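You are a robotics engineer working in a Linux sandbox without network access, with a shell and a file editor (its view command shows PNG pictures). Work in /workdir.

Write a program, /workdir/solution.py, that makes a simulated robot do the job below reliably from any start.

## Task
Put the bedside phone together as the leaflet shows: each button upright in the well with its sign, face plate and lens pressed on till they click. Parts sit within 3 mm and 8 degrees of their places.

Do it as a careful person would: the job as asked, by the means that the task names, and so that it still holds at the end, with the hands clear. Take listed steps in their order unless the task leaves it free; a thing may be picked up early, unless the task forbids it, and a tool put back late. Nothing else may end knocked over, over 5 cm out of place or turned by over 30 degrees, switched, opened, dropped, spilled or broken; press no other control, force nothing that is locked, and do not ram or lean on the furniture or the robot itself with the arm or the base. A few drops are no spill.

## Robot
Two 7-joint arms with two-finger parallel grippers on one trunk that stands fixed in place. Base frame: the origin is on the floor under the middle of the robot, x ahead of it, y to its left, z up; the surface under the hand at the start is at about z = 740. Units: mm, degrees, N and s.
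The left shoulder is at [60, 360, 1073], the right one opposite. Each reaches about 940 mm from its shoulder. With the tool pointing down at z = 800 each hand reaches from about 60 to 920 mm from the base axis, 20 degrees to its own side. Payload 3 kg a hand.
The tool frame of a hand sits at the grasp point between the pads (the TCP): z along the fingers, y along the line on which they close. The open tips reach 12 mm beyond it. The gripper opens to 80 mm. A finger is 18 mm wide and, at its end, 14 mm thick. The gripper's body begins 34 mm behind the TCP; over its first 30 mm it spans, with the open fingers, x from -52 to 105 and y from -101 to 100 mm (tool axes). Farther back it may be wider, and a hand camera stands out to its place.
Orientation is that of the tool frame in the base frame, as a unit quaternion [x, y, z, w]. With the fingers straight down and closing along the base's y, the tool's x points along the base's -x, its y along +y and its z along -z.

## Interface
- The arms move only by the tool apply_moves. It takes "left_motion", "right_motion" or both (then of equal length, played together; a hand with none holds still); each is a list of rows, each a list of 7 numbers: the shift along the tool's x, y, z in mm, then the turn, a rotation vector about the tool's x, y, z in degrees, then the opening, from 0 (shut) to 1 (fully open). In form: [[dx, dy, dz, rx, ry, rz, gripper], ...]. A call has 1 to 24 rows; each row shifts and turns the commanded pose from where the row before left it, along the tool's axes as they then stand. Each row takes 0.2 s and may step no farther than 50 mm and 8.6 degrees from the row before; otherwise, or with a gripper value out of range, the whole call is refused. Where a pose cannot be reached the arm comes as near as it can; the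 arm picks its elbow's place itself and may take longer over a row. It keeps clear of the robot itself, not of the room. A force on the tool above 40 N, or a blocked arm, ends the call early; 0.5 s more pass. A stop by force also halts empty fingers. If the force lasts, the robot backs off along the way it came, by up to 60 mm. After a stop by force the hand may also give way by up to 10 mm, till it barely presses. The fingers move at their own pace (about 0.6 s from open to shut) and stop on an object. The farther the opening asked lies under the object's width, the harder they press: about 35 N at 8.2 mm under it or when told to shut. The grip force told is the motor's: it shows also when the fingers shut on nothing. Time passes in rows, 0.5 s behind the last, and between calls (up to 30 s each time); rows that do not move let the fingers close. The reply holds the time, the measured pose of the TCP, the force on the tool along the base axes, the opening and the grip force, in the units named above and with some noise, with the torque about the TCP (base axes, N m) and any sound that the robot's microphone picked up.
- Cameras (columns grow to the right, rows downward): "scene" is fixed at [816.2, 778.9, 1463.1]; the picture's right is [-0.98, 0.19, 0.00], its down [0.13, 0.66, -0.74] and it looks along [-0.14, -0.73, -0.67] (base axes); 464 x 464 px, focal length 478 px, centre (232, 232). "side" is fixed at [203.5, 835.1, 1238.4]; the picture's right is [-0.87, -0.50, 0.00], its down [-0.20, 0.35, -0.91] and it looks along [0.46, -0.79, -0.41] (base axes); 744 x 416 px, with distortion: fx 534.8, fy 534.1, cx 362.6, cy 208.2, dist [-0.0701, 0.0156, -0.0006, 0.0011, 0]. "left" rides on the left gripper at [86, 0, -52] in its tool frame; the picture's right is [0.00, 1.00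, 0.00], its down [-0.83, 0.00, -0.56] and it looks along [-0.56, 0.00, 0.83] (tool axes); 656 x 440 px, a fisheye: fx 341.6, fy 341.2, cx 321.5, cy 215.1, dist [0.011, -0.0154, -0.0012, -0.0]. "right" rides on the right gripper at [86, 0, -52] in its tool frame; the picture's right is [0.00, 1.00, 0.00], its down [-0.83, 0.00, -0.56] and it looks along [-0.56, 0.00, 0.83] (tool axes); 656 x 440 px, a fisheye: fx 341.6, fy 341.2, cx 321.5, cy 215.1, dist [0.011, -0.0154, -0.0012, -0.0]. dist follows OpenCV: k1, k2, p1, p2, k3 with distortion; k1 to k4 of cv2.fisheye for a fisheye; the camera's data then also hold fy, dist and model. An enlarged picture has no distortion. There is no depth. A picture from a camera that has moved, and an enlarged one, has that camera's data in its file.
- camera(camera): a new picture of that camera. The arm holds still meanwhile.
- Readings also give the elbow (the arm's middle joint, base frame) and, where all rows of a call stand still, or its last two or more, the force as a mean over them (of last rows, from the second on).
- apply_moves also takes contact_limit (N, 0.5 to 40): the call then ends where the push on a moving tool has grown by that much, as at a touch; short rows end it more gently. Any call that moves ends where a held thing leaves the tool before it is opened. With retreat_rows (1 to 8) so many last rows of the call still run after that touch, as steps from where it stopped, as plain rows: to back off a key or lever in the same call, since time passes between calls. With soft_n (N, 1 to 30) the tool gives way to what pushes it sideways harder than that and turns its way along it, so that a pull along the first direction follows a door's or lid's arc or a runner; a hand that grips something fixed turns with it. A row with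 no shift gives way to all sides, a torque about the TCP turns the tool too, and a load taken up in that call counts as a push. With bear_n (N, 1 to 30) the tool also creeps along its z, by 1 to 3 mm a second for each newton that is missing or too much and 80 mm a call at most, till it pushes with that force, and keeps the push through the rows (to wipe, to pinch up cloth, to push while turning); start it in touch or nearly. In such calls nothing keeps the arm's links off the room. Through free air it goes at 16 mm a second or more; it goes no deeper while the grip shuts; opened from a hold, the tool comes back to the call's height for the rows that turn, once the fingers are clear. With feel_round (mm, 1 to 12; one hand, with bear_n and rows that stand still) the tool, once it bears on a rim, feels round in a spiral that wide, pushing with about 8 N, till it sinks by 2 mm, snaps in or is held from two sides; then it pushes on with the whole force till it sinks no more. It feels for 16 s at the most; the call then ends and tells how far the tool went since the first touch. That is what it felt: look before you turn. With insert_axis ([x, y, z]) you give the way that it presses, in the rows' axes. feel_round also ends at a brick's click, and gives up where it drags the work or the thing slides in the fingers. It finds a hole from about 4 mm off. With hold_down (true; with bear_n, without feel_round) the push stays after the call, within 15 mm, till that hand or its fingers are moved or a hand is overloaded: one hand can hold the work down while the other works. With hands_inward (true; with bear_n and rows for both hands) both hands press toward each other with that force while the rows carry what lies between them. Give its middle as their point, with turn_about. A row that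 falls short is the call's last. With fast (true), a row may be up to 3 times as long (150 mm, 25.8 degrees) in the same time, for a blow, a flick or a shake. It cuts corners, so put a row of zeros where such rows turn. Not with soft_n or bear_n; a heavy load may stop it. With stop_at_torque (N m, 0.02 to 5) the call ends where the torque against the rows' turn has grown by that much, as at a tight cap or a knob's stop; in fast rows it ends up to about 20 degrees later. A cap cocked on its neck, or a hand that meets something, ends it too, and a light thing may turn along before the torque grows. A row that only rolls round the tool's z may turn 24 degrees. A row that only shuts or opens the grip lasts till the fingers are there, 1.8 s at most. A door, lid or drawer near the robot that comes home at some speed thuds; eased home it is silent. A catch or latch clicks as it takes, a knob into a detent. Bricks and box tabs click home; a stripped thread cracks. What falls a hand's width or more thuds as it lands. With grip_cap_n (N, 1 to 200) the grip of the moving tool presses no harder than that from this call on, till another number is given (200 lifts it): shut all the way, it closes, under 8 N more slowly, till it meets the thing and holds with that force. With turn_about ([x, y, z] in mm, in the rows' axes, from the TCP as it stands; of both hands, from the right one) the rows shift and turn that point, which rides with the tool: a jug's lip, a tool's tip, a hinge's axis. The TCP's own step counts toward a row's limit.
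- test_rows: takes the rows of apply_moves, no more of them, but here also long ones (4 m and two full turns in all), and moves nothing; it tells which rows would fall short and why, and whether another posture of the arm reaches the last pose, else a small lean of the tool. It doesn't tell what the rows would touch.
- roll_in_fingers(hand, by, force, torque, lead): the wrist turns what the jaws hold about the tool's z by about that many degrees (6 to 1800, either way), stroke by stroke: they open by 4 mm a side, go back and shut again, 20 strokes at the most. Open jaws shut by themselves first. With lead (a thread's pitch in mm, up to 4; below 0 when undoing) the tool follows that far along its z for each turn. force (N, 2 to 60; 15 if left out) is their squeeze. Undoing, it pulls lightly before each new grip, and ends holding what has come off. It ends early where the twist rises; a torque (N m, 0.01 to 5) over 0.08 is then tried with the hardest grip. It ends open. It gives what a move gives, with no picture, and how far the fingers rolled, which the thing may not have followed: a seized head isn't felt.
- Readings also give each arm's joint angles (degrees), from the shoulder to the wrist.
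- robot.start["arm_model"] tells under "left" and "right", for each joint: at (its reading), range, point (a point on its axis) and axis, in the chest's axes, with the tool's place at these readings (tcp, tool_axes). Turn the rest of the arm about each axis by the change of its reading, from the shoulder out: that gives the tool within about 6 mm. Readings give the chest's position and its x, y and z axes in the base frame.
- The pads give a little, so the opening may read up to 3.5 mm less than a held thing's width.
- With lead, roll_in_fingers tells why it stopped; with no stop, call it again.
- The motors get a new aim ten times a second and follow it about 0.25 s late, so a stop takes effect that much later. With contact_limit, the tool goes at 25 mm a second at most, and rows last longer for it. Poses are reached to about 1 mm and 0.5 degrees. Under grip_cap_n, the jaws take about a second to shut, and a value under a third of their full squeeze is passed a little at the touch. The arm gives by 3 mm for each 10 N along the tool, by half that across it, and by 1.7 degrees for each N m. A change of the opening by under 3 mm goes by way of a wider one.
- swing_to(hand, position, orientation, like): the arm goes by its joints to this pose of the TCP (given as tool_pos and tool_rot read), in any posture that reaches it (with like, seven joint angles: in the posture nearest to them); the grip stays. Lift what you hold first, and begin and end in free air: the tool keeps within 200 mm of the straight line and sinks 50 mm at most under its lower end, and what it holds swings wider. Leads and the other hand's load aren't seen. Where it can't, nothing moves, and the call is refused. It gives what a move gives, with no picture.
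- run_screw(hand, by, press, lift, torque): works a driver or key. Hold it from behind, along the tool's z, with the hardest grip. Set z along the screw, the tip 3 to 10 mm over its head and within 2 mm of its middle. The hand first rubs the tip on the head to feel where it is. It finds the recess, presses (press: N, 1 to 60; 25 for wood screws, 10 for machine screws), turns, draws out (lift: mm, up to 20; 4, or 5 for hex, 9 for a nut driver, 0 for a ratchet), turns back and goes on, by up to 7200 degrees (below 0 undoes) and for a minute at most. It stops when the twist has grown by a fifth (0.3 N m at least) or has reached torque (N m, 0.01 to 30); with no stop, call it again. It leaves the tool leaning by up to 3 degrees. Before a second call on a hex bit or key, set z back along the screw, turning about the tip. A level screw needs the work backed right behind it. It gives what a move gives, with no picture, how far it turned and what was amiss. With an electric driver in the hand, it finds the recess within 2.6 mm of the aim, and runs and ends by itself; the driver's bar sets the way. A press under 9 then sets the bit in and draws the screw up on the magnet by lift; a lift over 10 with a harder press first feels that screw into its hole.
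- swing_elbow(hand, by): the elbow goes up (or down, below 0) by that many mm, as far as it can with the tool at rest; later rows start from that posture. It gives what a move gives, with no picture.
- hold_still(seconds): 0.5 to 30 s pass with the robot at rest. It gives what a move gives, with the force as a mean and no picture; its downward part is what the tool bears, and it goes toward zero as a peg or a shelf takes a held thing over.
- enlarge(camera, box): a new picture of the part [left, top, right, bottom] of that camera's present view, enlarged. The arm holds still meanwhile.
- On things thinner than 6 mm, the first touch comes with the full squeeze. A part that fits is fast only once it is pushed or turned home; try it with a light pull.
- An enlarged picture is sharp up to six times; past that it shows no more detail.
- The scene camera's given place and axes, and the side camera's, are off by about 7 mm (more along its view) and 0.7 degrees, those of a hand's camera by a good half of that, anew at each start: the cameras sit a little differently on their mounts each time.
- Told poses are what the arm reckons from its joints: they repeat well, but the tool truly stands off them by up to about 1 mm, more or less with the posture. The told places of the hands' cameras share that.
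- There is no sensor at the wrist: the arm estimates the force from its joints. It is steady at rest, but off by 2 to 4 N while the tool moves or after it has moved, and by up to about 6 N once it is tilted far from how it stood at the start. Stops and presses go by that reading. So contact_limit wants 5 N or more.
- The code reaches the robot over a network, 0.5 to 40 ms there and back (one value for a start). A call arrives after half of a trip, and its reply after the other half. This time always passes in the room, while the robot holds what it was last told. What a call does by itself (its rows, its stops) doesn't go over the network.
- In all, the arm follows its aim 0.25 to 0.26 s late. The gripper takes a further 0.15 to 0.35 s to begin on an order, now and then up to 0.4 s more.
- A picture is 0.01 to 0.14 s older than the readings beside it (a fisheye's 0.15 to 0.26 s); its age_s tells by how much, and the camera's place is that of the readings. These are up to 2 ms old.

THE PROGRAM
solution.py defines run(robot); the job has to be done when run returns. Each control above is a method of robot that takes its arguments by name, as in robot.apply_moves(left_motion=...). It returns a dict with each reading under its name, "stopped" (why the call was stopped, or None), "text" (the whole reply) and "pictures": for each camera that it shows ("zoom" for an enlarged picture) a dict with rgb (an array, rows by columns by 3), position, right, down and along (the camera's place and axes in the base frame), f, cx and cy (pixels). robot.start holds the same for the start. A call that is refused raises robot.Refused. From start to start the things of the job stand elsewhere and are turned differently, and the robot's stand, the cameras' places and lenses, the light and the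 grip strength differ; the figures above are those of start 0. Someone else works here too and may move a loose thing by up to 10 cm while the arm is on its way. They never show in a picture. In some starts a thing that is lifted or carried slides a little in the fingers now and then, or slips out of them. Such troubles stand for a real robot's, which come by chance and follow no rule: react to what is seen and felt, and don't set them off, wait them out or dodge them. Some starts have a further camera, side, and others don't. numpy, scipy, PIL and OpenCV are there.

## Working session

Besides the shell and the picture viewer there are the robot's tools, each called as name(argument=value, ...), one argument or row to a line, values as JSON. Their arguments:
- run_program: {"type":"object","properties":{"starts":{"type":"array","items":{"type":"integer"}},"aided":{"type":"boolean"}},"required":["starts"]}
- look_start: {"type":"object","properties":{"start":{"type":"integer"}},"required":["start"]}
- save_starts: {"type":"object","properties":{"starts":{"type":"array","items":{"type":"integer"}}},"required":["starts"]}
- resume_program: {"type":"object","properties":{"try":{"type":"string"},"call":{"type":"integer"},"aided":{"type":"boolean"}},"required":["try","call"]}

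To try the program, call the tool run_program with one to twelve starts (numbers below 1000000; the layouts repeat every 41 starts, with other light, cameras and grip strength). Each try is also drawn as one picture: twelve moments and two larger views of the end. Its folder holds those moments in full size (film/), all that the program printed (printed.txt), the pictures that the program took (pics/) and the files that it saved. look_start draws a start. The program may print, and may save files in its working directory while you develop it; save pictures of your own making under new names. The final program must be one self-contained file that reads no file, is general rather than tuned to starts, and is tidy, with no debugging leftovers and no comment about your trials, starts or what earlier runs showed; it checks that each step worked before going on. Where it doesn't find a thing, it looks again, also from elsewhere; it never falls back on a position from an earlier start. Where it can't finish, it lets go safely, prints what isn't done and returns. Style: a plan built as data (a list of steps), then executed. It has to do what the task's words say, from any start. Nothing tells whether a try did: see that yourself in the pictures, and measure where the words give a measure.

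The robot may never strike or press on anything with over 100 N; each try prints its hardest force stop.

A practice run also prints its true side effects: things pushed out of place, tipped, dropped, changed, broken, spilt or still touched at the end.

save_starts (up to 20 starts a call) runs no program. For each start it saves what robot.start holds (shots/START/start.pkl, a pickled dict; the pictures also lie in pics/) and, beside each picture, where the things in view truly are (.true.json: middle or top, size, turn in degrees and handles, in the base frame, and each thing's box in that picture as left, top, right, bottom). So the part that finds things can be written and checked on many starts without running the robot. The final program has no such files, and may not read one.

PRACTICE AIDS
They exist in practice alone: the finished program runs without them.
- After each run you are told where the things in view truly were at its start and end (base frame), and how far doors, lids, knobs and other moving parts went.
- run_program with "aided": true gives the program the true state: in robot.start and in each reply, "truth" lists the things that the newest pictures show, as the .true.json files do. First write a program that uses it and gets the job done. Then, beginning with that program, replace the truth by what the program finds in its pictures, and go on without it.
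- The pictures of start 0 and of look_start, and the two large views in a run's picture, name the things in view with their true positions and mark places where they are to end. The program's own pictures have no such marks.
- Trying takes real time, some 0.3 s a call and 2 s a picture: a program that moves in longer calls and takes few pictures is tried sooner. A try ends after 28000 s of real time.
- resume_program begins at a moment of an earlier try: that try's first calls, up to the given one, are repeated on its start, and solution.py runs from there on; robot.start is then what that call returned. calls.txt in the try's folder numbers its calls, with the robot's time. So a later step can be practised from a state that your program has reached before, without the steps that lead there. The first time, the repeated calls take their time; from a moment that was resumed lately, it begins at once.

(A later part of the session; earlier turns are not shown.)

View /workdir/pics/a.png

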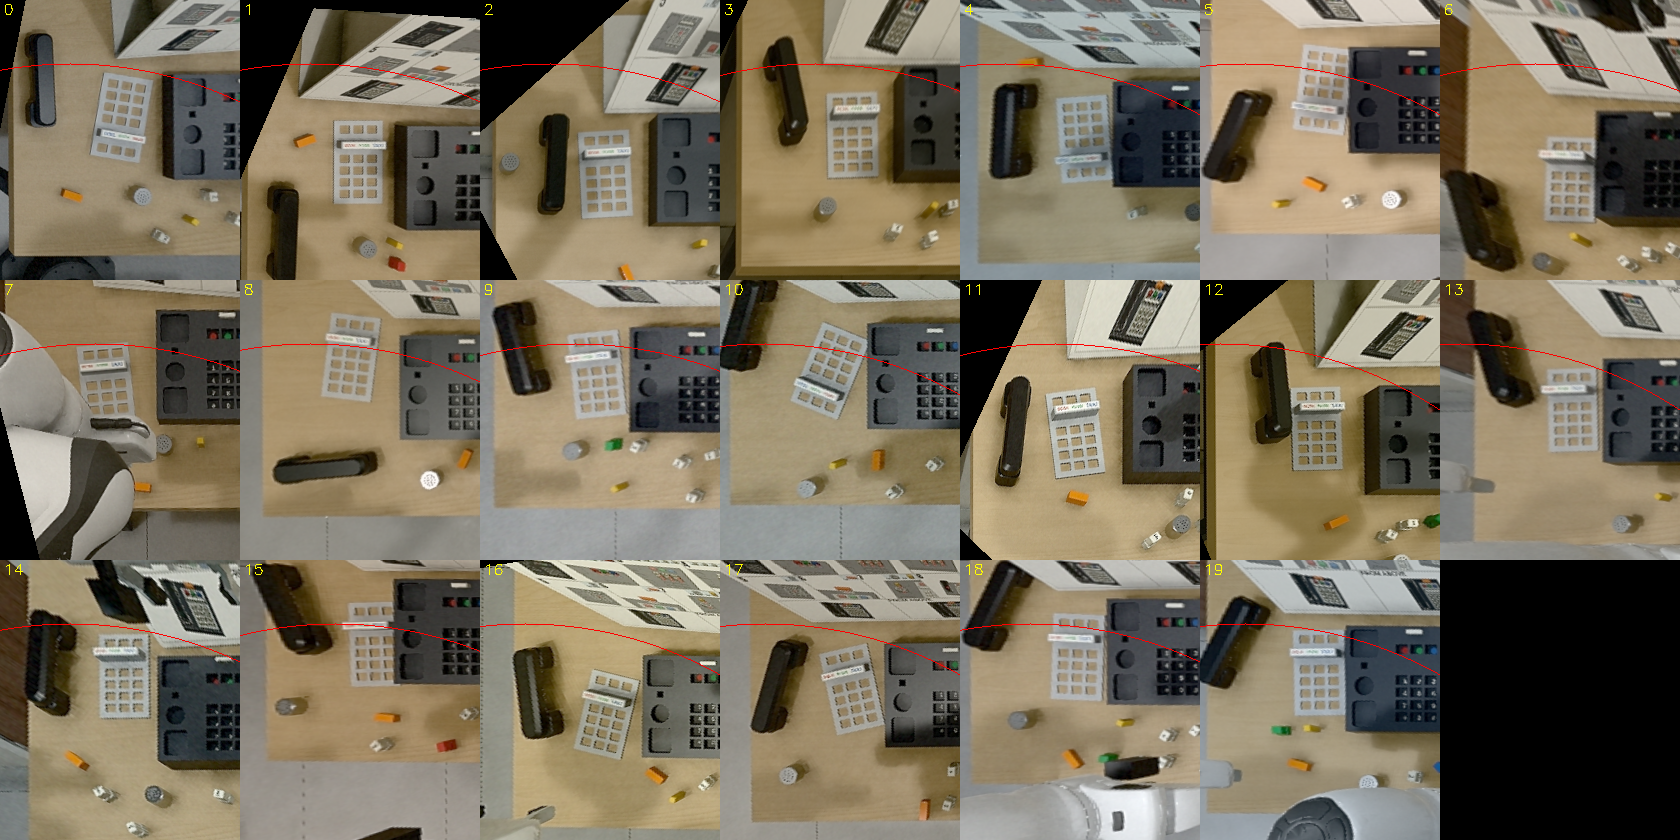

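```bash
cd /workdir && wc -l src/*.py && cat src/00_head.py src/10_geometry.py src/20_kit.py src/25_parts.py
```

```text
   17 src/00_head.py
  145 src/10_geometry.py
   26 src/20_kit.py
   52 src/25_parts.py
  129 src/30_views.py
   93 src/35_finding.py
   86 src/37_spotting.py
  101 src/38_reading.py
  177 src/40_arm.py
  215 src/50_bench.py
  112 src/55_planning.py
  219 src/60_hands.py
   47 src/90_plan.py
 1419 total
"""Puts the bedside phone together as its leaflet shows."""

import contextlib
import functools
import itertools
from dataclasses import dataclass

import cv2
import numpy as np
from numpy.linalg import inv, norm
from scipy import ndimage
from scipy.optimize import least_squares
from scipy.spatial.transform import Rotation

UP = np.array([0.0, 0.0, 1.0])


# ---------------------------------------------------------------- geometry

def frame(position=(0, 0, 0), yaw=0.0, pitch=0.0, roll=0.0):
    """A 4 x 4 pose from a position and turns (degrees) about z, the new y and the new x."""
    pose = np.eye(4)
    pose[:3, :3] = Rotation.from_euler("ZYX", [yaw, pitch, roll], degrees=True).as_matrix()
    pose[:3, 3] = position
    return pose


def nudge(step):
    """A pose from a shift (mm) and a rotation vector (degrees)."""
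    pose = np.eye(4)
    pose[:3, :3] = cv2.Rodrigues(np.radians(np.asarray(step[3:6], float)))[0]
    pose[:3, 3] = step[:3]
    return pose


def step_of(pose):
    """The shift and rotation vector of a pose."""
    return np.r_[pose[:3, 3], Rotation.from_matrix(pose[:3, :3]).as_rotvec(degrees=True)]


def shifted(pose, x=0.0, y=0.0, z=0.0):
    """The pose moved along the axes of the robot's base."""
    moved = pose.copy()
    moved[:3, 3] += (x, y, z)
    return moved


def at_height(pose, z):
    return shifted(pose, z=z - pose[2, 3])


def carry(pose, points):
    return np.asarray(points, float) @ pose[:3, :3].T + pose[:3, 3]


def heading(pose):
    return np.degrees(np.arctan2(pose[1, 0], pose[0, 0]))


def lean(pose):
    return np.degrees(np.arccos(np.clip(pose[2, 2], -1, 1)))


def wrap(angle, period=360.0):
    return (angle + period / 2) % period - period / 2


def unit(vectors):
    return vectors / (norm(vectors, axis=-1, keepdims=True) + 1e-12)


def ring(length, width, radius, z, x=0.0, y=0.0, inset=0.0):
    """The corners of a level rectangle with rounded corners, anticlockwise."""
    pieces = 0 if radius == 0 else 2 if radius < 3 else 8
    corners = []
    for quarter, (sx, sy) in enumerate(((1, 1), (-1, 1), (-1, -1), (1, -1))):
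        for angle in np.radians(90 * quarter + np.linspace(0, 90, pieces + 1)):
            corners.append((x + sx * (length / 2 - radius) + (radius - inset) * np.cos(angle),
                            y + sy * (width / 2 - radius) + (radius - inset) * np.sin(angle), z))
    corners = np.array(corners)
    return corners[norm(corners - np.roll(corners, 1, 0), axis=1) > 1e-6]


class Solid:
    """A convex body: rings of equally many corners, stacked from the bottom up."""

    def __init__(self, *rings):
        self.rings = np.array(rings)
        along = np.roll(self.rings, -1, 1) - self.rings
        self.sides = unit(np.cross(along[:-1], np.diff(self.rings, axis=0)))
        self.normals = np.vstack([self.sides.reshape(-1, 3), -UP, UP])
        anchors = np.vstack([self.rings[:-1].reshape(-1, 3), self.rings[0, 0], self.rings[-1, 0]])
        self.offsets = (self.normals * anchors).sum(1)

    def edges(self):
        """Each edge as its two ends and the normals of its two faces."""
        levels, count = self.rings.shape[:2]
        faces = np.concatenate([[[-UP] * count], self.sides, [[UP] * count]])
        for level, k in itertools.product(range(levels), range(count)):
            corner = self.rings[level, k]
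            yield corner, self.rings[level, (k + 1) % count], faces[level, k], faces[level + 1, k]
            if level + 1 < levels:
                yield corner, self.rings[level + 1, k], self.sides[level, k - 1], self.sides[level, k]

    def distance(self, points):
        return (points @ self.normals.T - self.offsets).max(-1)

    def hides(self, points, eye, margin):
        """Which points the body, grown by the margin, hides from the eye."""
        room = self.offsets + margin - points @ self.normals.T
        rate = (eye - points) @ self.normals.T
        crossing = room / np.where(np.abs(rate) < 1e-9, 1e-9, rate)
        enters = np.where(rate <= -1e-9, crossing, 0).max(1).clip(0)
        leaves = np.where(rate > -1e-9, crossing, 1).min(1).clip(None, 1)
        return enters < leaves


def block(length, width, radius, bottom, top, bevel=0.0, x=0.0, y=0.0):
    """An upright prism with rounded corners and a bevelled top."""
    rings = [ring(length, width, radius, bottom, x, y), ring(length, width, radius, top - bevel, x, y)]
    if bevel:
        rings.append(ring(length, width, radius, top, x, y, bevel))
    return Solid(*rings)


class Shape:
    """Solids and the rims of openings, with points spread along all their edges."""

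    def __init__(self, solids, rims=(), spacing=1.0):
        self.solids, self.spacing = solids, spacing
        self.corners = np.vstack([solid.rings.reshape(-1, 3) for solid in solids])
        self.middle = (self.corners.min(0) + self.corners.max(0)) / 2
        self.size = np.ptp(self.corners, axis=0)
        edges = [edge for solid in solids for edge in solid.edges()]
        edges += [(a, b, UP, -UP) for rim in rims for a, b in zip(rim, np.roll(rim, -1, 0))]
        rows = []
        for a, b, one, other in edges:
            count = max(1, round(norm(b - a) / spacing))
            rows += [(a + (b - a) * (k + 0.5) / count, unit(b - a), one, other) for k in range(count)]
        self.points, self.tangents, self.one_face, self.other_face = np.transpose(rows, (1, 0, 2))
        self.sharp = (self.one_face * self.other_face).sum(1) < np.where(np.abs(self.tangents[:, 2]) < 0.1, 0.8, 0.3)

    def distance(self, pose, points):
        local = carry(inv(pose), points)
        return np.min([solid.distance(local) for solid in self.solids], axis=0)

    def hides(self, pose, points, eye, margin):
        back = inv(pose)
        points, eye = carry(back, points), carry(back, eye)
        return np.any([solid.hides(points, eye, margin) for solid in self.solids], axis=0)

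    def outline(self, pose, view, screens=()):
        """Points and directions, in the shape's own frame, of the edges that a view shows."""
        sight = carry(inv(pose), view.eye) - self.points
        one, other = (sight * self.one_face).sum(1) > 0, (sight * self.other_face).sum(1) > 0
        index = np.flatnonzero((one != other) | (one & self.sharp))
        index = index[view.shows(carry(pose, self.points[index]))]
        for shape, place, margin in [(self, pose, -0.03), *screens]:
            index = index[~shape.hides(place, carry(pose, self.points[index]), view.eye, margin)]
        return self.points[index], self.tangents[index]


# ---------------------------------------------------------------- the kit
# Every part has its origin in the middle of its underside, x toward the top of the phone and z up.

DECK = 30.0
WELL_FLOOR = 20.0
KEY_ROWS = {58: ("red", "green", "blue"), -2: "123", -26: "456", -50: "789", -74: "*0#"}
WELLS = {sign: (x, y) for x, signs in KEY_ROWS.items() for sign, y in zip(signs, (-8, -36, -64))}
PLATE_PLACE = (-9, -36)
CRADLE_Y = 64

BASE = Shape([block(206, 200, 0, 0, DECK), block(7.4, 30, 1.1, DECK, DECK + 6.3, 0.7, 90.4, -36)],
             [ring(19, 23, 1, DECK, *well) for well in WELLS.values()]
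             + [ring(54.4, 54.4, 7.2, DECK, 68, CRADLE_Y), ring(50.4, 46.4, 7.2, DECK, -68, CRADLE_Y),
                ring(13, 13, 1, DECK, 25, CRADLE_Y), ring(37.4, 37.4, 18.7, DECK, -14, CRADLE_Y)], 2.0)
BUTTON = Shape([block(18, 22, 1.2, 1.2, 9.5), block(15, 19, 2, 9.5, 22.1, 1.4)])
PLATE = Shape([block(170, 100, 0, 0, 3), block(16, 90, 1.8, 3, 17.4, 1.4, 37)],
              [ring(16.9, 20.9, 2, 3, x - PLATE_PLACE[0], y - PLATE_PLACE[1]) for x, y in WELLS.values()], 2.0)
LENS = Shape([block(14.8, 37.8, 0, 0, 11.8)])
SOUNDER = Shape([block(36, 36, 18, 1.2, 20, 1)])
PLUNGER = Shape([block(12, 12, 1.4, 1.2, 25, 1.2)])
HANDSET = Shape([block(51, 51, 11, 1.5, 23.5, x=68), block(47, 43, 11, 1.5, 23.5, x=-68),
                 block(180, 38, 14, 23.5, 40, 5)], spacing=2.0)
LEAFLET = Shape([Solid(ring(0.5, 426, 0, 0), ring(0.5, 426, 0, 267, 142))], spacing=4.0)
EASEL = Shape([Solid(ring(170, 440, 0, 0, 82), ring(10, 440, 0, 275, 148))], spacing=30.0)


@dataclass(frozen=True, eq=False)
class Kind:
    """How parts of one shape are handled."""

    shape: Shape
    period: float    # the turn (degrees) after which the shape looks the same
    handle: tuple    # the middle of the top of what the fingers take
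    depth: float     # how far the fingertips reach down from there
    widths: dict     # its width between the fingers, by the hand's yaw to it
    entry: float     # how far above its seat it begins to go in
    drop: float = 0  # how far above its seat it may be let go


KEY = Kind(BUTTON, 180, (0, 0, 22.1), 6.5, {0: 19, 90: 15}, 10, 8)
SHEET = Kind(PLATE, 360, (37, 0, 17.4), 9, {90: 16}, 12.1, 6)
CAP = Kind(LENS, 180, (0, 0, 11.8), 8, {0: 37.8}, 6.3)
DISC = Kind(SOUNDER, 30, (0, 0, 20), 8, dict.fromkeys(range(0, 180, 30), 36), 10)
PEG = Kind(PLUNGER, 90, (0, 0, 25), 9, {0: 12, 90: 12}, 12)
RECEIVER = Kind(HANDSET, 360, (4, 0, 40), 17, {0: 38}, 7.5)


@dataclass(eq=False)
class Part:
    """One part of the kit and what is known of it."""

    name: str
    kind: Kind
    seat: tuple                # its place on the base
    period: float              # the turn (degrees) after which it is right again
    pose: np.ndarray = None    # where it was last seen
    lost_at: np.ndarray = None
    seated: bool = False
    clicked: bool = False

    @property
    def shape(self):
        return self.kind.shape

    def lose(self, point):
        self.pose, self.lost_at, self.seated = None, point, False


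def kit():
    parts = [Part(sign, KEY, (*well, WELL_FLOOR), 360 if sign.isdigit() else 180) for sign, well in WELLS.items()]
    parts += [Part("face plate", SHEET, (*PLATE_PLACE, DECK), 360),
              Part("lens", CAP, (90.4, -36, DECK), 180),
              Part("sounder", DISC, (-14, CRADLE_Y, 20), 30),
              Part("plunger", PEG, (25, CRADLE_Y, 18), 90),
              Part("handset", RECEIVER, (0, CRADLE_Y, 22.5), 360)]
    return {part.name: part for part in parts}
```

```bash
cd /workdir && cat src/30_views.py src/35_finding.py
```

```text
# ---------------------------------------------------------------- pictures

class View:
    """A hand camera's picture, with the pose of the camera corrected for its mount."""

    def __init__(self, picture, mount=np.zeros(7)):
        self.rgb = np.asarray(picture["rgb"], np.float32)
        self.told_focal = np.array([picture["f"], picture.get("fy", picture["f"])], float)
        self.centre = np.array([picture["cx"], picture["cy"]], float)
        self.fisheye = picture["dist"] if picture.get("model") == "fisheye" else None
        axes = np.column_stack([picture["right"], picture["down"], picture["along"]])
        self.told = frame(picture["position"])
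        self.told[:3, :3] = Rotation.from_matrix(axes).as_matrix()
        self.tones = cv2.GaussianBlur(16 * np.sqrt(self.rgb + 8), (0, 0), 1.0)
        self.set_mount(mount)

    def set_mount(self, mount):
        """mount: the camera's shift and turn off its told pose, and the error of its focal length in per cent."""
        self.pose = self.told @ nudge(mount)
        self.focal = self.told_focal * (1 + mount[6] / 100)
        self.eye = self.pose[:3, 3]

    def project(self, points):
        local = (np.asarray(points, float) - self.eye) @ self.pose[:3, :3]
        if self.fisheye is None:
            return local[..., :2] / np.maximum(local[..., 2:], 1e-3) * self.focal + self.centre
        radius = norm(local[..., :2], axis=-1, keepdims=True) + 1e-9
        angle = np.minimum(np.arctan2(radius, local[..., 2:]), 1.5)
        bent = angle * np.polyval([*self.fisheye[::-1], 1], angle ** 2)
        return local[..., :2] / radius * bent * self.focal + self.centre

    def shows(self, points, border=4):
        pixels = self.project(points)
        return ((pixels > border) & (pixels < np.array(self.rgb.shape[1::-1]) - 1 - border)).all(-1)

    def slide(self, points, z):
        """The points moved along their lines of sight to a height."""
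        return self.eye + (points - self.eye) * (z - self.eye[2]) / (points[..., 2:] - self.eye[2])

    def colours(self, points):
        return sample(self.rgb, self.project(points))


def sample(image, pixels):
    """The image at a table of pixel positions."""
    pixels = np.asarray(pixels, np.float32)
    table = pixels.reshape(len(pixels), -1, 2)
    values = cv2.remap(image, table, None, cv2.INTER_LINEAR, borderMode=cv2.BORDER_REPLICATE)
    return values.reshape(pixels.shape[:-1] + image.shape[2:])


def grid(length, width, pitch, z=0.0):
    """Points of a level rectangle, laid out as seen from above with x upward."""
    xs, ys = (pitch * ((round(side / pitch) - 1) / 2 - np.arange(round(side / pitch))) for side in (length, width))
    return np.stack(np.broadcast_arrays(xs[:, None], ys[None, :], z), -1)


class EdgeScan:
    """How strongly a picture changes across each expected edge, within a reach (mm) to both sides."""

    def __init__(self, view, shape, pose, reach, screens=()):
        self.view = view
        self.points, tangents = shape.outline(pose, view, screens)
        self.count = len(self.points)
        if not self.count:
            return
        world = carry(pose, self.points)
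        self.pixels = view.project(world)
        along = view.project(world + tangents @ pose[:3, :3].T) - self.pixels
        self.across = unit(along[:, ::-1] * (1, -1))
        self.scale = np.median(view.focal[0] / norm(world - view.eye, axis=1))
        pitch = max(0.75, reach * self.scale / 30)
        steps = int(np.ceil(reach * self.scale / pitch)) + 3
        offsets = np.arange(-steps, steps + 1) * pitch
        lines = self.pixels[:, None] + offsets[None, :, None] * self.across[:, None]
        tones = np.mean([sample(view.tones, lines + side * shape.spacing * along[:, None])
                         for side in np.linspace(-0.45, 0.45, 7)], axis=0)
        slope = norm(ndimage.gaussian_filter1d(tones, 1.0, axis=1, order=1), axis=2)
        grain = max(np.percentile(slope, 30), 0.1)
        before, here, after = slope[:, :-2], slope[:, 1:-1], slope[:, 2:]
        crest = (here >= before) & (here > after)
        fine = np.where(crest, (before - after) / (2 * (before - 2 * here + after) - 1e-9), 0)
        self.offsets = (offsets[1:-1] + fine * pitch) / self.scale
        self.strength = crest * here ** 2 / (here ** 2 + min(4 * grain, 4.0) ** 2)
        self.strength *= (here / (ndimage.maximum_filter1d(here, 9, axis=1) + 1e-9)) ** 2

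    def shift(self, pose):
        """How far (mm) a pose puts each point across its edge."""
        return ((self.view.project(carry(pose, self.points)) - self.pixels) * self.across).sum(1) / self.scale

    def match(self, pose, blur):
        """For each point: the offset of the picture's edge near it, and the trust in that."""
        blur = max(blur, 0.7 / self.scale)
        weights = self.strength * np.exp(-0.5 * ((self.offsets - self.shift(pose)[:, None]) / blur) ** 2)
        favour = weights ** 2 + 1e-12
        return (favour * self.offsets).sum(1) / favour.sum(1), weights.max(1)


FLAT = (50, 50, 0, 0, 0, 50)
INDEPENDENT_EDGES = 14


def fit(view, shape, pose, freedom=FLAT, reach=2.0, screens=(), expected=None, pivot=None):
    """Moves a shape onto its edges in a view. Returns the pose and the share of edges that were met.

    freedom: how far it may plausibly be from the expected pose, along (mm) and about (degrees) the axes of
    the pivot, a frame on the shape.
    """
    freedom = np.array(freedom, float)
    free = np.flatnonzero(freedom)
    pivot = frame(shape.middle) if pivot is None else pivot
    home, back = inv((pose if expected is None else expected) @ pivot), inv(pivot)
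    probes = [pivot @ nudge(0.01 * np.eye(6)[axis]) @ back for axis in free]
    for span, blurs in ((2 * reach, np.geomspace(reach / 2, 0.25, 9)), (1.0, (0.25, 0.2, 0.15, 0.12))):
        scan = EdgeScan(view, shape, pose, span, screens)
        if scan.count < 10:
            return pose, 0.0
        for blur in blurs:
            now = scan.shift(pose)
            target, trust = scan.match(pose, blur)
            slopes = np.column_stack([(scan.shift(pose @ probe) - now) / 0.01 for probe in probes])
            weighted = slopes.T * trust / (trust.sum() + 1) * INDEPENDENT_EDGES / (0.2 + blur / 2) ** 2
            pull = weighted @ (target - now) - step_of(home @ pose @ pivot)[free] / freedom[free] ** 2
            step = np.zeros(6)
            step[free] = np.linalg.solve(np.diag(freedom[free] ** -2) + weighted @ slopes, pull)
            pose = pose @ pivot @ nudge(step) @ back
    return pose, scan.match(pose, 0.25)[1].mean()


# ---------------------------------------------------------------- finding things

def edge_maps(view, scale, pitch):
    """For eight directions: how clearly an edge runs across it near each pixel of a reduced picture."""
    zoom = min(1.0, 2.0 / (scale * pitch))
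    tones = cv2.resize(view.tones, None, fx=zoom, fy=zoom, interpolation=cv2.INTER_AREA)
    du, dv = (cv2.Sobel(tones, cv2.CV_32F, *order, scale=1 / 8) for order in ((1, 0), (0, 1)))
    slopes = np.array([norm(du * np.cos(a) + dv * np.sin(a), axis=2) for a in np.arange(8) * np.pi / 8])
    slopes = np.clip(slopes - 1.5 * np.roll(slopes, 4, axis=0), 0, None)
    return ndimage.maximum_filter(slopes / (slopes + 2.5), (1, 2, 2)), zoom


def search(view, shape, poses, radius, pitch=1.0, keep=3, screens=()):
    """Tries the poses at level shifts within a radius, and fits the best. Returns (pose, share), best first."""
    scale = view.focal[0] / norm(carry(poses[0], shape.middle) - view.eye)
    maps, zoom = edge_maps(view, scale, pitch)
    shifts = grid(2 * radius + pitch, 2 * radius + pitch, pitch).reshape(-1, 3)
    trials = []
    for pose in poses:
        points, tangents = shape.outline(pose, view, screens)
        if len(points) < 20:
            continue
        skip = 1 + len(points) // 250
        world, tangents = carry(pose, points[::skip]), tangents[::skip] @ pose[:3, :3].T
        along = view.project(world + tangents) - view.project(world)
        bins = np.round(np.arctan2(along[:, 0], -along[:, 1]) * 8 / np.pi).astype(int) % 8
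        pixels = (view.project(world + shifts[:, None]) * zoom).astype(int).clip(0, np.array(maps.shape[:0:-1]) - 1)
        scores = maps[bins, pixels[..., 1], pixels[..., 0]].mean(1)
        trials.append((scores.max(), shifted(pose, *shifts[scores.argmax()])))
    trials.sort(key=lambda trial: -trial[0])
    fits = [fit(view, shape, pose, reach=1.5 * pitch, screens=screens) for _, pose in trials[:keep]]
    return sorted(fits, key=lambda found: -found[1])


def blobs(mask, points, least, most):
    """The points of each patch of a mask whose area (mm2) lies between two bounds."""
    labels, count = ndimage.label(mask)
    areas = np.bincount(labels.ravel(), minlength=count + 1) * norm(points[0, 0] - points[0, 1]) ** 2
    return [points[labels == label] for label in range(1, count + 1) if least <= areas[label] <= most]


def box_of(points):
    """The pose (x along the longer side), length and width of the rectangle round level points."""
    middle, (length, width), angle = cv2.minAreaRect(points[:, :2].astype(np.float32))
    return frame((*middle, points[0, 2]), angle + 90 * (width > length)), max(length, width), min(length, width)


def spot_base(view, table):
    """Rough poses of dark squares of the base's size, the likeliest first."""
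    points = grid(900, 1300, 4, table + DECK) + (750, 0, 0)
    red = np.log(view.colours(points)[..., 0] + 5)
    seen = view.shows(points)
    found = []
    for darker in (0.5, 0.8):
        dark = ndimage.binary_closing(seen & (red < np.percentile(red[seen], 70) - darker), iterations=2)
        for patch in blobs(ndimage.binary_opening(dark, np.ones((25, 25))), points, 25000, 70000):
            pose, length, width = box_of(patch)
            found.append((abs(length - 220) + abs(width - 210), frame((*pose[:2, 3], table), wrap(heading(pose), 90))))
    return [pose for _, pose in sorted(found, key=lambda item: item[0])]


LOOSE = (10, 10, 10, 2, 2, 5)


def find_base(view, rough, radius, turns=(-4, -2, 0, 2, 4)):
    found = search(view, BASE, [rough @ frame(yaw=turn) for turn in turns], radius, 2.5, keep=1)
    if not found:
        return rough, 0.0
    return fit(view, BASE, fit(view, BASE, found[0][0], LOOSE, 4.0)[0], LOOSE, 1.5)


def calibrate(sightings, landmarks=()):
    """The camera's mount and the base's pose that agree best with what the camera saw.

    sightings: (view, fitted pose of the base); landmarks: (view, shape, fitted pose, known pose).
    """
    seen = [(view, BASE, pose, None) for view, pose in sightings] + list(landmarks)
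    scans = [EdgeScan(view, shape, pose, 1.0) for view, shape, pose, _ in seen]
    matches = [(*scan.match(pose, 0.25), known) for scan, (_, _, pose, known) in zip(scans, seen)]
    level = frame(sightings[0][1][:3, 3], heading(sightings[0][1]))
    spread = np.array([5, 5, 5, 0.5, 0.5, 0.5, 1, 30, 30, 30, 0.1, 0.1, 5])

    def errors(unknown):
        misses = []
        for scan, (target, trust, known) in zip(scans, matches):
            scan.view.set_mount(unknown[:7])
            misses.append((scan.shift(level @ nudge(unknown[7:]) if known is None else known) - target) * trust)
        return np.concatenate(misses + [10 * unknown / spread])

    best = least_squares(errors, np.zeros(13), method="lm").x
    return best[:7], level @ frame(best[7:10], best[12])
```

```bash
cd /workdir && cat src/37_spotting.py src/38_reading.py src/40_arm.py
```

```text
WOOD = np.array([200.0, 163.0, 112.0])
HUES = {"red": 2, "orange": 27, "yellow": 45, "green": 130, "blue": 218}


def paints_of(colours):
    """The name of the paint of each colour in a table."""
    hue, saturation, _ = cv2.split(cv2.cvtColor(colours.astype(np.float32), cv2.COLOR_RGB2HSV))
    nearest = np.abs(wrap(hue[..., None] - list(HUES.values()))).argmin(-1)
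    return np.where(saturation > 0.36, np.array(list(HUES))[nearest], "grey")


def smooth_over(values, known, spread):
    """The known cells of a map, blurred and spread over the others."""
    weights = np.where(known, 1, 1e-4).astype(np.float32)
    values = np.where(known[..., None], values, np.median(values[known], axis=0)) * weights[..., None]
    return cv2.GaussianBlur(values, (0, 0), spread) / cv2.GaussianBlur(weights, (0, 0), spread)[..., None]


class TableMap:
    """A view laid out as a map: where the table is bare, and which paint covers it elsewhere."""

    PITCH, HEIGHT = 1.5, 12.0

    def __init__(self, view, middle, radius, screens):
        self.points = grid(2 * radius, 2 * radius, self.PITCH, self.HEIGHT) + middle
        ground = view.slide(self.points.reshape(-1, 3), middle[2])
        self.seen = view.shows(self.points)
        for shape, pose, margin in screens:
            self.seen &= ~shape.hides(pose, ground, view.eye, margin).reshape(self.seen.shape)
        colours = cv2.GaussianBlur(view.colours(self.points), (0, 0), 0.8)
        logs, warmth = np.log(colours + 8), (colours[..., 0] - colours[..., 2]) * self.seen
        change = logs - np.median(logs[warmth >= np.percentile(warmth, 85)], axis=0)
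        self.shade, green, blue = np.moveaxis(change, 2, 0)
        tinted = self.seen & (self.shade - green < 0.12)
        wood = tinted & (np.abs(self.shade - blue) < 0.22)
        for spread in (30, 15):
            change = logs - smooth_over(logs, wood & tinted, spread)
            red, green, blue = np.moveaxis(change, 2, 0)
            pale = blue - red > 0.15
            warm = ndimage.binary_closing((red - green > 0.3) | (red - blue + red.clip(None, 0.15) > 0.35))
            wood = ~ndimage.binary_dilation(pale | warm, iterations=2)
        covered = pale | warm | ~self.seen
        self.bare = self.seen & wood
        self.table = ndimage.binary_fill_holes(self.bare & (self.shade > -0.9))
        self.things = self.seen & covered & ~ndimage.grey_opening(covered, 47, mode="constant", cval=1)
        self.paints = paints_of(np.exp(change) * WOOD)
        self.paints[pale & ~warm] = "grey"
        self.pale = self.seen & pale

    def holds(self, point, radius):
        """Whether the table reaches all round a point."""
        rim = point + radius * unit(ring(2, 2, 1, 0))
        cells = np.round((self.points[0, 0] - rim)[:, :2] / self.PITCH).astype(int)
        return 0 <= cells.min() and cells.max() < len(self.points) and self.table[tuple(cells.T)].all()

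    def spots(self):
        """(point, paint, radius, length of its patch) for each place where a small part may lie."""
        patches, _ = ndimage.label(ndimage.binary_opening(self.things, iterations=2))
        found = []
        for paint in np.unique(self.paints[self.things]):
            depth = ndimage.distance_transform_edt((patches > 0) & (self.paints == paint)) * self.PITCH
            depth = ndimage.gaussian_filter(depth, 1.5) * (patches > 0)
            while depth.max() > 3:
                cell = np.unravel_index(depth.argmax(), depth.shape)
                box, length, _ = box_of(self.points[patches == patches[cell]])
                found.append((box[:3, 3] if length < 48 else self.points[cell], str(paint), depth.max(), length))
                depth[(norm(self.points - self.points[cell], axis=2) < 21) | (patches == patches[cell]) & (length < 48)] = 0
        return found

    def slabs(self, shape, dark):
        """Rough poses of pale or dark rectangles of a large part's size that stand out from what is round them."""
        feature = (self.shade / -1.5).clip(0, 1) * (self.seen & ~self.bare) if dark else self.things & self.pale
        feature = cv2.blur(feature.astype(np.float32), (3, 3))[::3, ::3]
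        patch, yaws = grid(238.5, 238.5, 3 * self.PITCH), range(0, 180, 6)
        scores = []
        for yaw in yaws:
            beyond = (np.abs(carry(frame(yaw=-yaw), patch)) - shape.size / 2)[..., :2].max(-1)
            inside, margin = beyond < -3, (beyond > 0) & (beyond < 12)
            scores.append(cv2.filter2D(feature, -1, inside / inside.sum() - margin / margin.sum(),
                                       borderType=cv2.BORDER_CONSTANT))
        best = np.max(scores, axis=0)
        peaks = np.argwhere((best > 0.25) & (best == ndimage.maximum_filter(best, 25)))
        return [frame(self.points[3 * row, 3 * column], yaws[np.argmax(scores, axis=0)[row, column]])
                for row, column in sorted(peaks, key=lambda peak: -best[tuple(peak)])[:2]]


SIGNS = "123456789*0#"
SIGN_PITCH = 0.6
SIGN_ART = """
.................. .................. .................. .................. .................. ..................
.................. ......+####....... ......+####....... .........###...... .....#######...... .......####+......
.................. .....+######...... .....+######...... ........+###...... .....###++++...... ......######......
.......++++....... .....##+..##+..... .....##+..##+..... .......+####...... .....##........... .....+##..+#......
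......+###+....... .....++...##+..... ..........##+..... .......##+##...... .....##........... .....##+..........
.....#####+....... .........+##+..... .........+##...... ......+#+.##...... .....######+...... .....##++#+.......
.....#+.##+....... .........###...... .......+###....... .....+#+..##...... .....#######+..... .....#######......
........##+....... .......+###....... ........++##...... .....##...##...... .....++...###..... .....##+..###.....
........##+....... ......+##+........ ..........+#+..... ....+##+++##+..... ..........+##..... .....##...+##.....
........##+....... .....+##+......... .....++...+##..... ....+########+.... .....++...+##..... .....##+..+##.....
........##+....... .....###.......... .....##+..+#+..... .........+##...... ....+##+.+##+..... .....+##..##+.....
........##+....... ....+########..... .....+######...... ..........##...... .....#######...... ......######......
........##+....... ....+#######+..... .......++++....... ..........#+...... ......+###+....... .......+##+.......
........##+....... .................. .................. .................. .................. ..................
.....+++###++..... .......++....+.... .................. .....+............ ....+............. ..................
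....+########+.... ...+#..#+#+.#+++.. ...+++.++...#+.... ....#+++++.++++... ....++++.#.++..... ..#..#+#+.+.#+++..
.....+++++++++.... ...+++.#+#.++..... ...+..++++..#..... ...++.+++#+#+++... .....++##..++..... ..#++#+##.+++..#..
.................. ..+##+.#.++++..... ...+..+++...#++... ...++.+#+#.++++... .....++#++.++..... ..++++++.##++..#..
.................. ..+..++#+++.++#... ...+++.++++.+..... ....++++++.++++... ...#++++.#++#++... ..++++.+.+#.++++..
.................. .................. .................. .................. .................. ..................
.................. .................. .................. .................. .................. ..................
.....#######+..... ......+####+...... ......+###+....... .................. ......+####....... ..................
.....########..... .....+##+###...... .....+######...... .................. ......######...... ..................
..........##+..... .....##+..##+..... .....##+..##+..... .........+........ .....##+..##+..... .......++...#.....
.........+##...... .....##+..##+..... .....##...##+..... ........+#........ .....##...+#+..... .......#+..+#.....
.........##....... .....+##++##...... .....##...###..... ........+#........ .....##...+##..... .......#...##.....
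........##+....... ......+####+...... .....##+.+###..... ....+...+#...++... .....##...+##..... ......+#+..#+.....
........##........ .....+##++##+..... .....+#######..... ...+##..+#..##+... .....##...+##..... ....+#########....
.......##+........ .....##...+##..... .......++.+#+..... .....##+##+##+.... .....##...+##..... .....+##+++#+.....
.......##+........ .....##...+##..... ..........##+..... ......+####+...... .....##+..##+..... ......#+..+#......
......+##......... .....##+..###..... .....##+.+##...... .......####+...... .....+##.+##...... ......#...#+......
......+##......... .....+######...... .....+#####+...... .....+######+..... ......#####+...... ....+##+++##+.....
......+##......... .......+#++....... ......+###+....... ...+##+.+#.+##+... .......+##+....... ....#########+....
.................. .................. .................. ...++...+#...++... .................. .....#+..+#.......
.................. ...+++............ .................. ........+#........ .................. .....#+..+#.......
..#+++++++++++++.. ...+#+++.++++.+... +.#++++++.++++++#+ ........+#........ +#+#.#++++#+++#+#. .....#...#+.......
..#+++..+#+#.+++.. ....+.++.++.+.+... #+#++..#+..##..++. ........++........ #..++#++++#+++#.++ .....+...+........
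..+..+++++.+.+++.. ....+.++.++.+++... +#+##.+#+..++..+.. .................. ++.++#++.++..+#+#. ..................
.......#.......... ....+..+++..+#.... +#.++.+.++.++.+#++ .................. .+++.+...+#++++.+. ..................
.................. .................. .................. .................. .................. ..................
"""
SIGN_INK = np.array([[".+#".index(dot) for dot in word] for word in SIGN_ART.split()],
                    np.float32).reshape(2, 20, 6, 18).swapaxes(1, 2).reshape(12, 20, 18)


def read_sign(view, pose):
    """The sign on a key, or None if it isn't clear, and the key's pose turned so that the sign is upright."""
    face = view.colours(carry(pose, grid(13.2, 12.0, SIGN_PITCH / 3, KEY.handle[2]))).mean(-1)
    face = cv2.GaussianBlur(-face, (0, 0), 0.8)
    scores = []
    for sign, ink in zip(SIGNS, SIGN_INK):
        ink = cv2.resize(ink, None, fx=3, fy=3)
        scores.append(max((cv2.matchTemplate(face, np.rot90(ink, turn // 90), cv2.TM_CCOEFF_NORMED).max(), sign, turn)
                          for turn in (0, 180)))
    (second, *_), (best, sign, turn) = sorted(scores)[-2:]
    clear = best > 0.7 and 1 - best < 0.75 * (1 - second)
    return (sign, pose @ frame(yaw=turn)) if clear else (None, pose)


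def paint_shares(view, shape, pose):
    """For each paint, how much of a part it covers."""
    points = np.stack([shape.middle + scale * (shape.points[::3] - shape.middle) for scale in (0.5, 0.7, 0.85)])
    paints = paints_of(view.colours(carry(pose, points)))
    return {paint: np.mean(paints == paint) for paint in HUES}


def name_of(view, kind, pose):
    """Which part a fitted shape is, or None if that isn't clear, and its pose."""
    shares = paint_shares(view, kind.shape, pose)
    if kind is KEY:
        paint = max(("red", "green", "blue"), key=shares.get)
        return (paint, pose) if shares[paint] > 0.3 else read_sign(view, pose)
    if kind in (CAP, PEG) and shares["orange"] + shares["yellow"] < 0.25:
        return None, pose
    return {CAP: "lens", PEG: "plunger", DISC: "sounder", SHEET: "face plate", RECEIVER: "handset"}[kind], pose


def small_part_at(view, point, support, screens):
    """The kind and pose of the small part that stands at a point, or None."""
    found = []
    for kind in (KEY, CAP, DISC, PEG):
        poses = [frame((*point[:2], support), yaw) for yaw in np.arange(0, kind.period, 7.5)]
        found += [(share, kind, pose) for pose, share in search(view, kind.shape, poses, 12, screens=screens)]
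        if kind is KEY and found and found[0][0] > 0.6:
            break
    share, kind, pose = max(found, key=lambda item: item[0], default=(0, None, None))
    return (kind, pose) if share > 0.5 else None


def large_part_at(view, kind, rough, radius, screens):
    """The pose of a large part near a rough one, the share of its edges met, and that share when turned round."""
    turns = np.arange(-radius, radius + 1, 6) / 2
    found = [pair for end in (0, 180) for pair in
             search(view, kind.shape, [rough @ frame(yaw=end + turn) for turn in turns], radius, 2, 1, screens)]
    found = sorted(found, key=lambda pair: -pair[1]) + 2 * [(rough, 0.0)]
    return *found[0], found[1][1]


# ---------------------------------------------------------------- the arms
# A hand's pose is its tool frame turned over: z points up the fingers, x away from the camera.

TURN_OVER = np.diag([-1.0, 1.0, -1.0, 1.0])
UPPER_ARM, FOREARM, FOREARM_BEND = 326.6, 392.8, 12.1
EASY_SPAN = 705.0
WRIST_OFFSET, HAND_LENGTH = 88.0, 207.0
ROLL_MIDDLE, ROLL_RANGE = 45.0, 164.0
FULL_OPENING = 80.0
TIP = 12.2
MAX_ROWS = 24
HAND_BODY = Shape([Solid(ring(46, 202, 0, 34), ring(62, 206, 0, 125)), block(26, 70, 0, 58, 102, x=41),
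                   Solid(ring(8, 30, 0, 44, -96), ring(40, 30, 0, 60, -92), ring(40, 30, 0, 85, -92)),
                   block(110, 110, 0, 110, 300)], spacing=8.0)
PADS = Shape([Solid(*(ring(width, thick, 0, z, 0, side * (FULL_OPENING + thick) / 2)
                      for width, thick, z in ((11.2, 9, -TIP), (17.5, 9, -9.1), (17.5, 8.6, 5.8))))
              for side in (-1, 1)], spacing=0.25)


@functools.lru_cache(maxsize=None)
def fingers(opening):
    solids = []
    for side in (-1, 1):
        y = side * (opening / 2 + 7)
        solids.append(Solid(ring(11, 14, 0, -TIP, 0, y), ring(18, 14, 0, 3 - TIP, 0, y), ring(18, 14, 0, 7, 0, y)))
        solids.append(Solid(ring(18, 9, 0, 7, 0, y + 5 * side), ring(22, 14, 0, 34, 0, y + 16 * side)))
    return Shape(solids, spacing=3.0)


HAND_POINTS = np.vstack([HAND_BODY.points[::3], fingers(80).corners])


class Arm:
    """One arm with its gripper and hand camera."""

    def __init__(self, robot, name):
        self.robot, self.name, self.reply = robot, name, robot.start
        self.side = 1 if name == "left" else -1
        self.shoulder = np.add(robot.start["chest position"], robot.start["arm_model"][name]["point"][0])
        self.aim, self.grip = self.pose, FULL_OPENING
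        self.mount = np.zeros(7)
        self.finder = View(robot.start["pictures"][name])
        self.camera = inv(self.pose) @ self.finder.told
        self.base, self.parked = None, False
        self.clicks = 0

    @property
    def pose(self):
        tool = frame(self.reply[self.name + "_tool_pos"])
        tool[:3, :3] = Rotation.from_quat(self.reply[self.name + "_tool_rot"]).as_matrix()
        return tool @ TURN_OVER

    @property
    def opening(self):
        return self.reply[self.name + "_opening"]

    @property
    def force(self):
        return np.array(self.reply[self.name + "_wrist_force"])

    @property
    def twisted(self):
        """Whether the shoulder has turned over, which leaves its joints little room."""
        return np.abs(self.reply[self.name + "_joint angles"])[[0, 2]].max() > 95

    def untwist(self):
        """Swings the arm back into its usual posture, high over the table's edge. Returns whether that worked."""
        home = frame((540, self.side * 400, 1020))
        self.move((shifted(self.aim, x=-40, z=max(0, 950 - self.aim[2, 3])), 30), (home, 44))
        with contextlib.suppress(self.robot.Refused):
            self.reply = self.ask("swing_to", hand=self.name, position=home[:3, 3].tolist(), orientation=[0, 1, 0, 0],
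                                  like=[0, 0, 0, 130, 0, 55, 0])
            self.aim = self.pose
        LOG("untwist", self.twisted)
        return not self.twisted

    def stretch(self, pose):
        """The shoulder as seen from the wrist: in the hand's axes, how far across them, and how far in all."""
        back = (self.shoulder - pose[:3, 3]) @ pose[:3, :3] - HAND_LENGTH * UP
        out = norm(back[:2]) - WRIST_OFFSET
        return back, out, np.hypot(out, back[2])

    def strain(self, pose):
        """0 for a comfortable pose, more near the arm's limits, infinite beyond them."""
        back, out, span = self.stretch(pose)
        if not 250 < span < UPPER_ARM + FOREARM:
            return np.inf
        corner = np.arccos((FOREARM ** 2 + span ** 2 - UPPER_ARM ** 2) / (2 * FOREARM * span))
        bend = np.degrees(np.arctan2(out, back[2]) - corner) - FOREARM_BEND
        roll = wrap(np.degrees(np.arctan2(-back[1], -back[0])) - self.side * ROLL_MIDDLE)
        sway = np.degrees(np.arcsin(abs(unit(np.cross(pose[:3, 3] - self.shoulder, pose[:3, 2]))[2])))
        room = np.array([(UPPER_ARM + FOREARM - 2 - span) / 30, (bend - 5) / 20,
                         (ROLL_RANGE - 10 - sway / 2 - abs(roll)) / 15, (50 - sway) / 40])
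        return np.inf if room.min() < 0 else (np.clip(1 - room, 0, 1) ** 2).sum()

    def angles(self, pose):
        """Yaw, pitch and roll of a pose, the yaw unwound to where the wrist can turn."""
        angles = Rotation.from_matrix(pose[:3, :3]).as_euler("ZYX", degrees=True)
        away = pose[:3, 3] - self.shoulder
        middle = np.degrees(np.arctan2(away[1], away[0])) - self.side * ROLL_MIDDLE
        return np.r_[middle + wrap(angles[0] - middle), angles[1:]]

    def way(self, start, end, stride, turn=8.0):
        """Poses from start to end, a stride (mm) and a turn (degrees) apart, drawn in where the arm is too short."""
        first, last = (np.r_[pose[:3, 3], self.angles(pose)] for pose in (start, end))
        count = int(np.ceil(max(1, norm((last - first)[:3]) / stride, norm((last - first)[3:]) / turn)))
        poses = [frame(stop[:3], *stop[3:]) for stop in np.linspace(first, last, count + 1)[1:]]
        longest = max(EASY_SPAN, self.stretch(start)[2], self.stretch(end)[2]) + 0.5
        for pose in poses:
            while (excess := self.stretch(pose)[2] - longest) > 0.01:
                pose[:3, 3] += excess * unit((self.shoulder - pose[:3, 3]) * (1, 1, 0))
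        if max(norm((b - a)[:3, 3]) for a, b in zip([start] + poses, poses)) > 1.1 * stride:
            return self.way(start, end, stride, turn * 0.7)
        return poses

    def ask(self, control, **arguments):
        """Uses one of the robot's controls and listens for a click."""
        reply = getattr(self.robot, control)(**arguments)
        self.clicks += any(sound in str(reply.get("heard")) for sound in ("snap", "click"))
        return reply

    def move(self, *legs, rest=2, **options):
        """Goes through legs, each a pose and a stride per row. Returns why it stopped early, or None."""
        poses = [self.aim]
        for pose, stride in legs:
            poses += [] if np.allclose(pose, poses[-1]) else self.way(poses[-1], pose, stride)
        poses += [poses[-1]] * rest
        for first in range(0, len(poses) - 1, MAX_ROWS):
            piece = poses[first:first + MAX_ROWS + 1]
            rows = [[*step_of(TURN_OVER @ inv(a) @ b @ TURN_OVER).round(4).tolist(), self.grip / FULL_OPENING]
                    for a, b in zip(piece, piece[1:])]
            self.reply = self.ask("apply_moves", **{self.name + "_motion": rows}, **options)
            self.aim = piece[-1]
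            if self.reply["stopped"]:
                break
        miss = step_of(inv(self.aim) @ self.pose)
        lost = self.reply["stopped"] or norm(miss[:3]) > 4
        self.aim = self.aim @ nudge(miss if lost else miss / 2)
        return self.reply["stopped"]

        self.grip = min(opening, FULL_OPENING)
        self.move(rest=3)

    def picture(self):
        return View(self.ask("camera", camera=self.name)["pictures"][self.name], self.mount)

    def close_up(self, points):
        """An enlarged picture that takes in the points as far as the camera sees them."""
        self.finder.told = self.pose @ self.camera
        self.finder.set_mount(self.mount)
        size = np.array(self.finder.rgb.shape[1::-1])
        pixels = np.clip(self.finder.project(points), 0, size)
        half = np.maximum(np.ptp(pixels, axis=0) / 2, 40)
        middle = np.clip((pixels.min(0) + pixels.max(0)) / 2, half, size - half)
        box = np.r_[middle - half, middle + half].round().astype(int).tolist()
        return View(self.ask("enlarge", camera=self.name, box=box)["pictures"]["zoom"], self.mount)

    def viewpoint(self, target, distance, slant=10.0, yaw=0.0):
        """A pose that looks at the target at a slant from upright, or from as near to there as the arm reaches."""
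        forward = carry(frame(yaw=yaw), (1, 0, 0))
        eye = target + distance * (np.cos(np.radians(slant)) * UP - np.sin(np.radians(slant)) * forward)
        outward = unit((target - self.shoulder) * (1, 1, 0))
        for shift in sorted(range(-400, 200, 20), key=abs):
            sight = target - eye - shift * outward
            pitch = np.clip(25 - np.degrees(np.arctan2(sight @ forward, -sight[2])), -25, 35)
            pose = frame(eye + shift * outward, yaw, pitch) @ frame(-self.camera[:3, 3])
            if self.strain(pose) < 0.5:
                return pose
        return None


def around(point, radius):
    """Points that span a ball."""
    return point + radius * np.vstack([np.eye(3), -np.eye(3), unit(ring(2, 2, 0, 0))])
```

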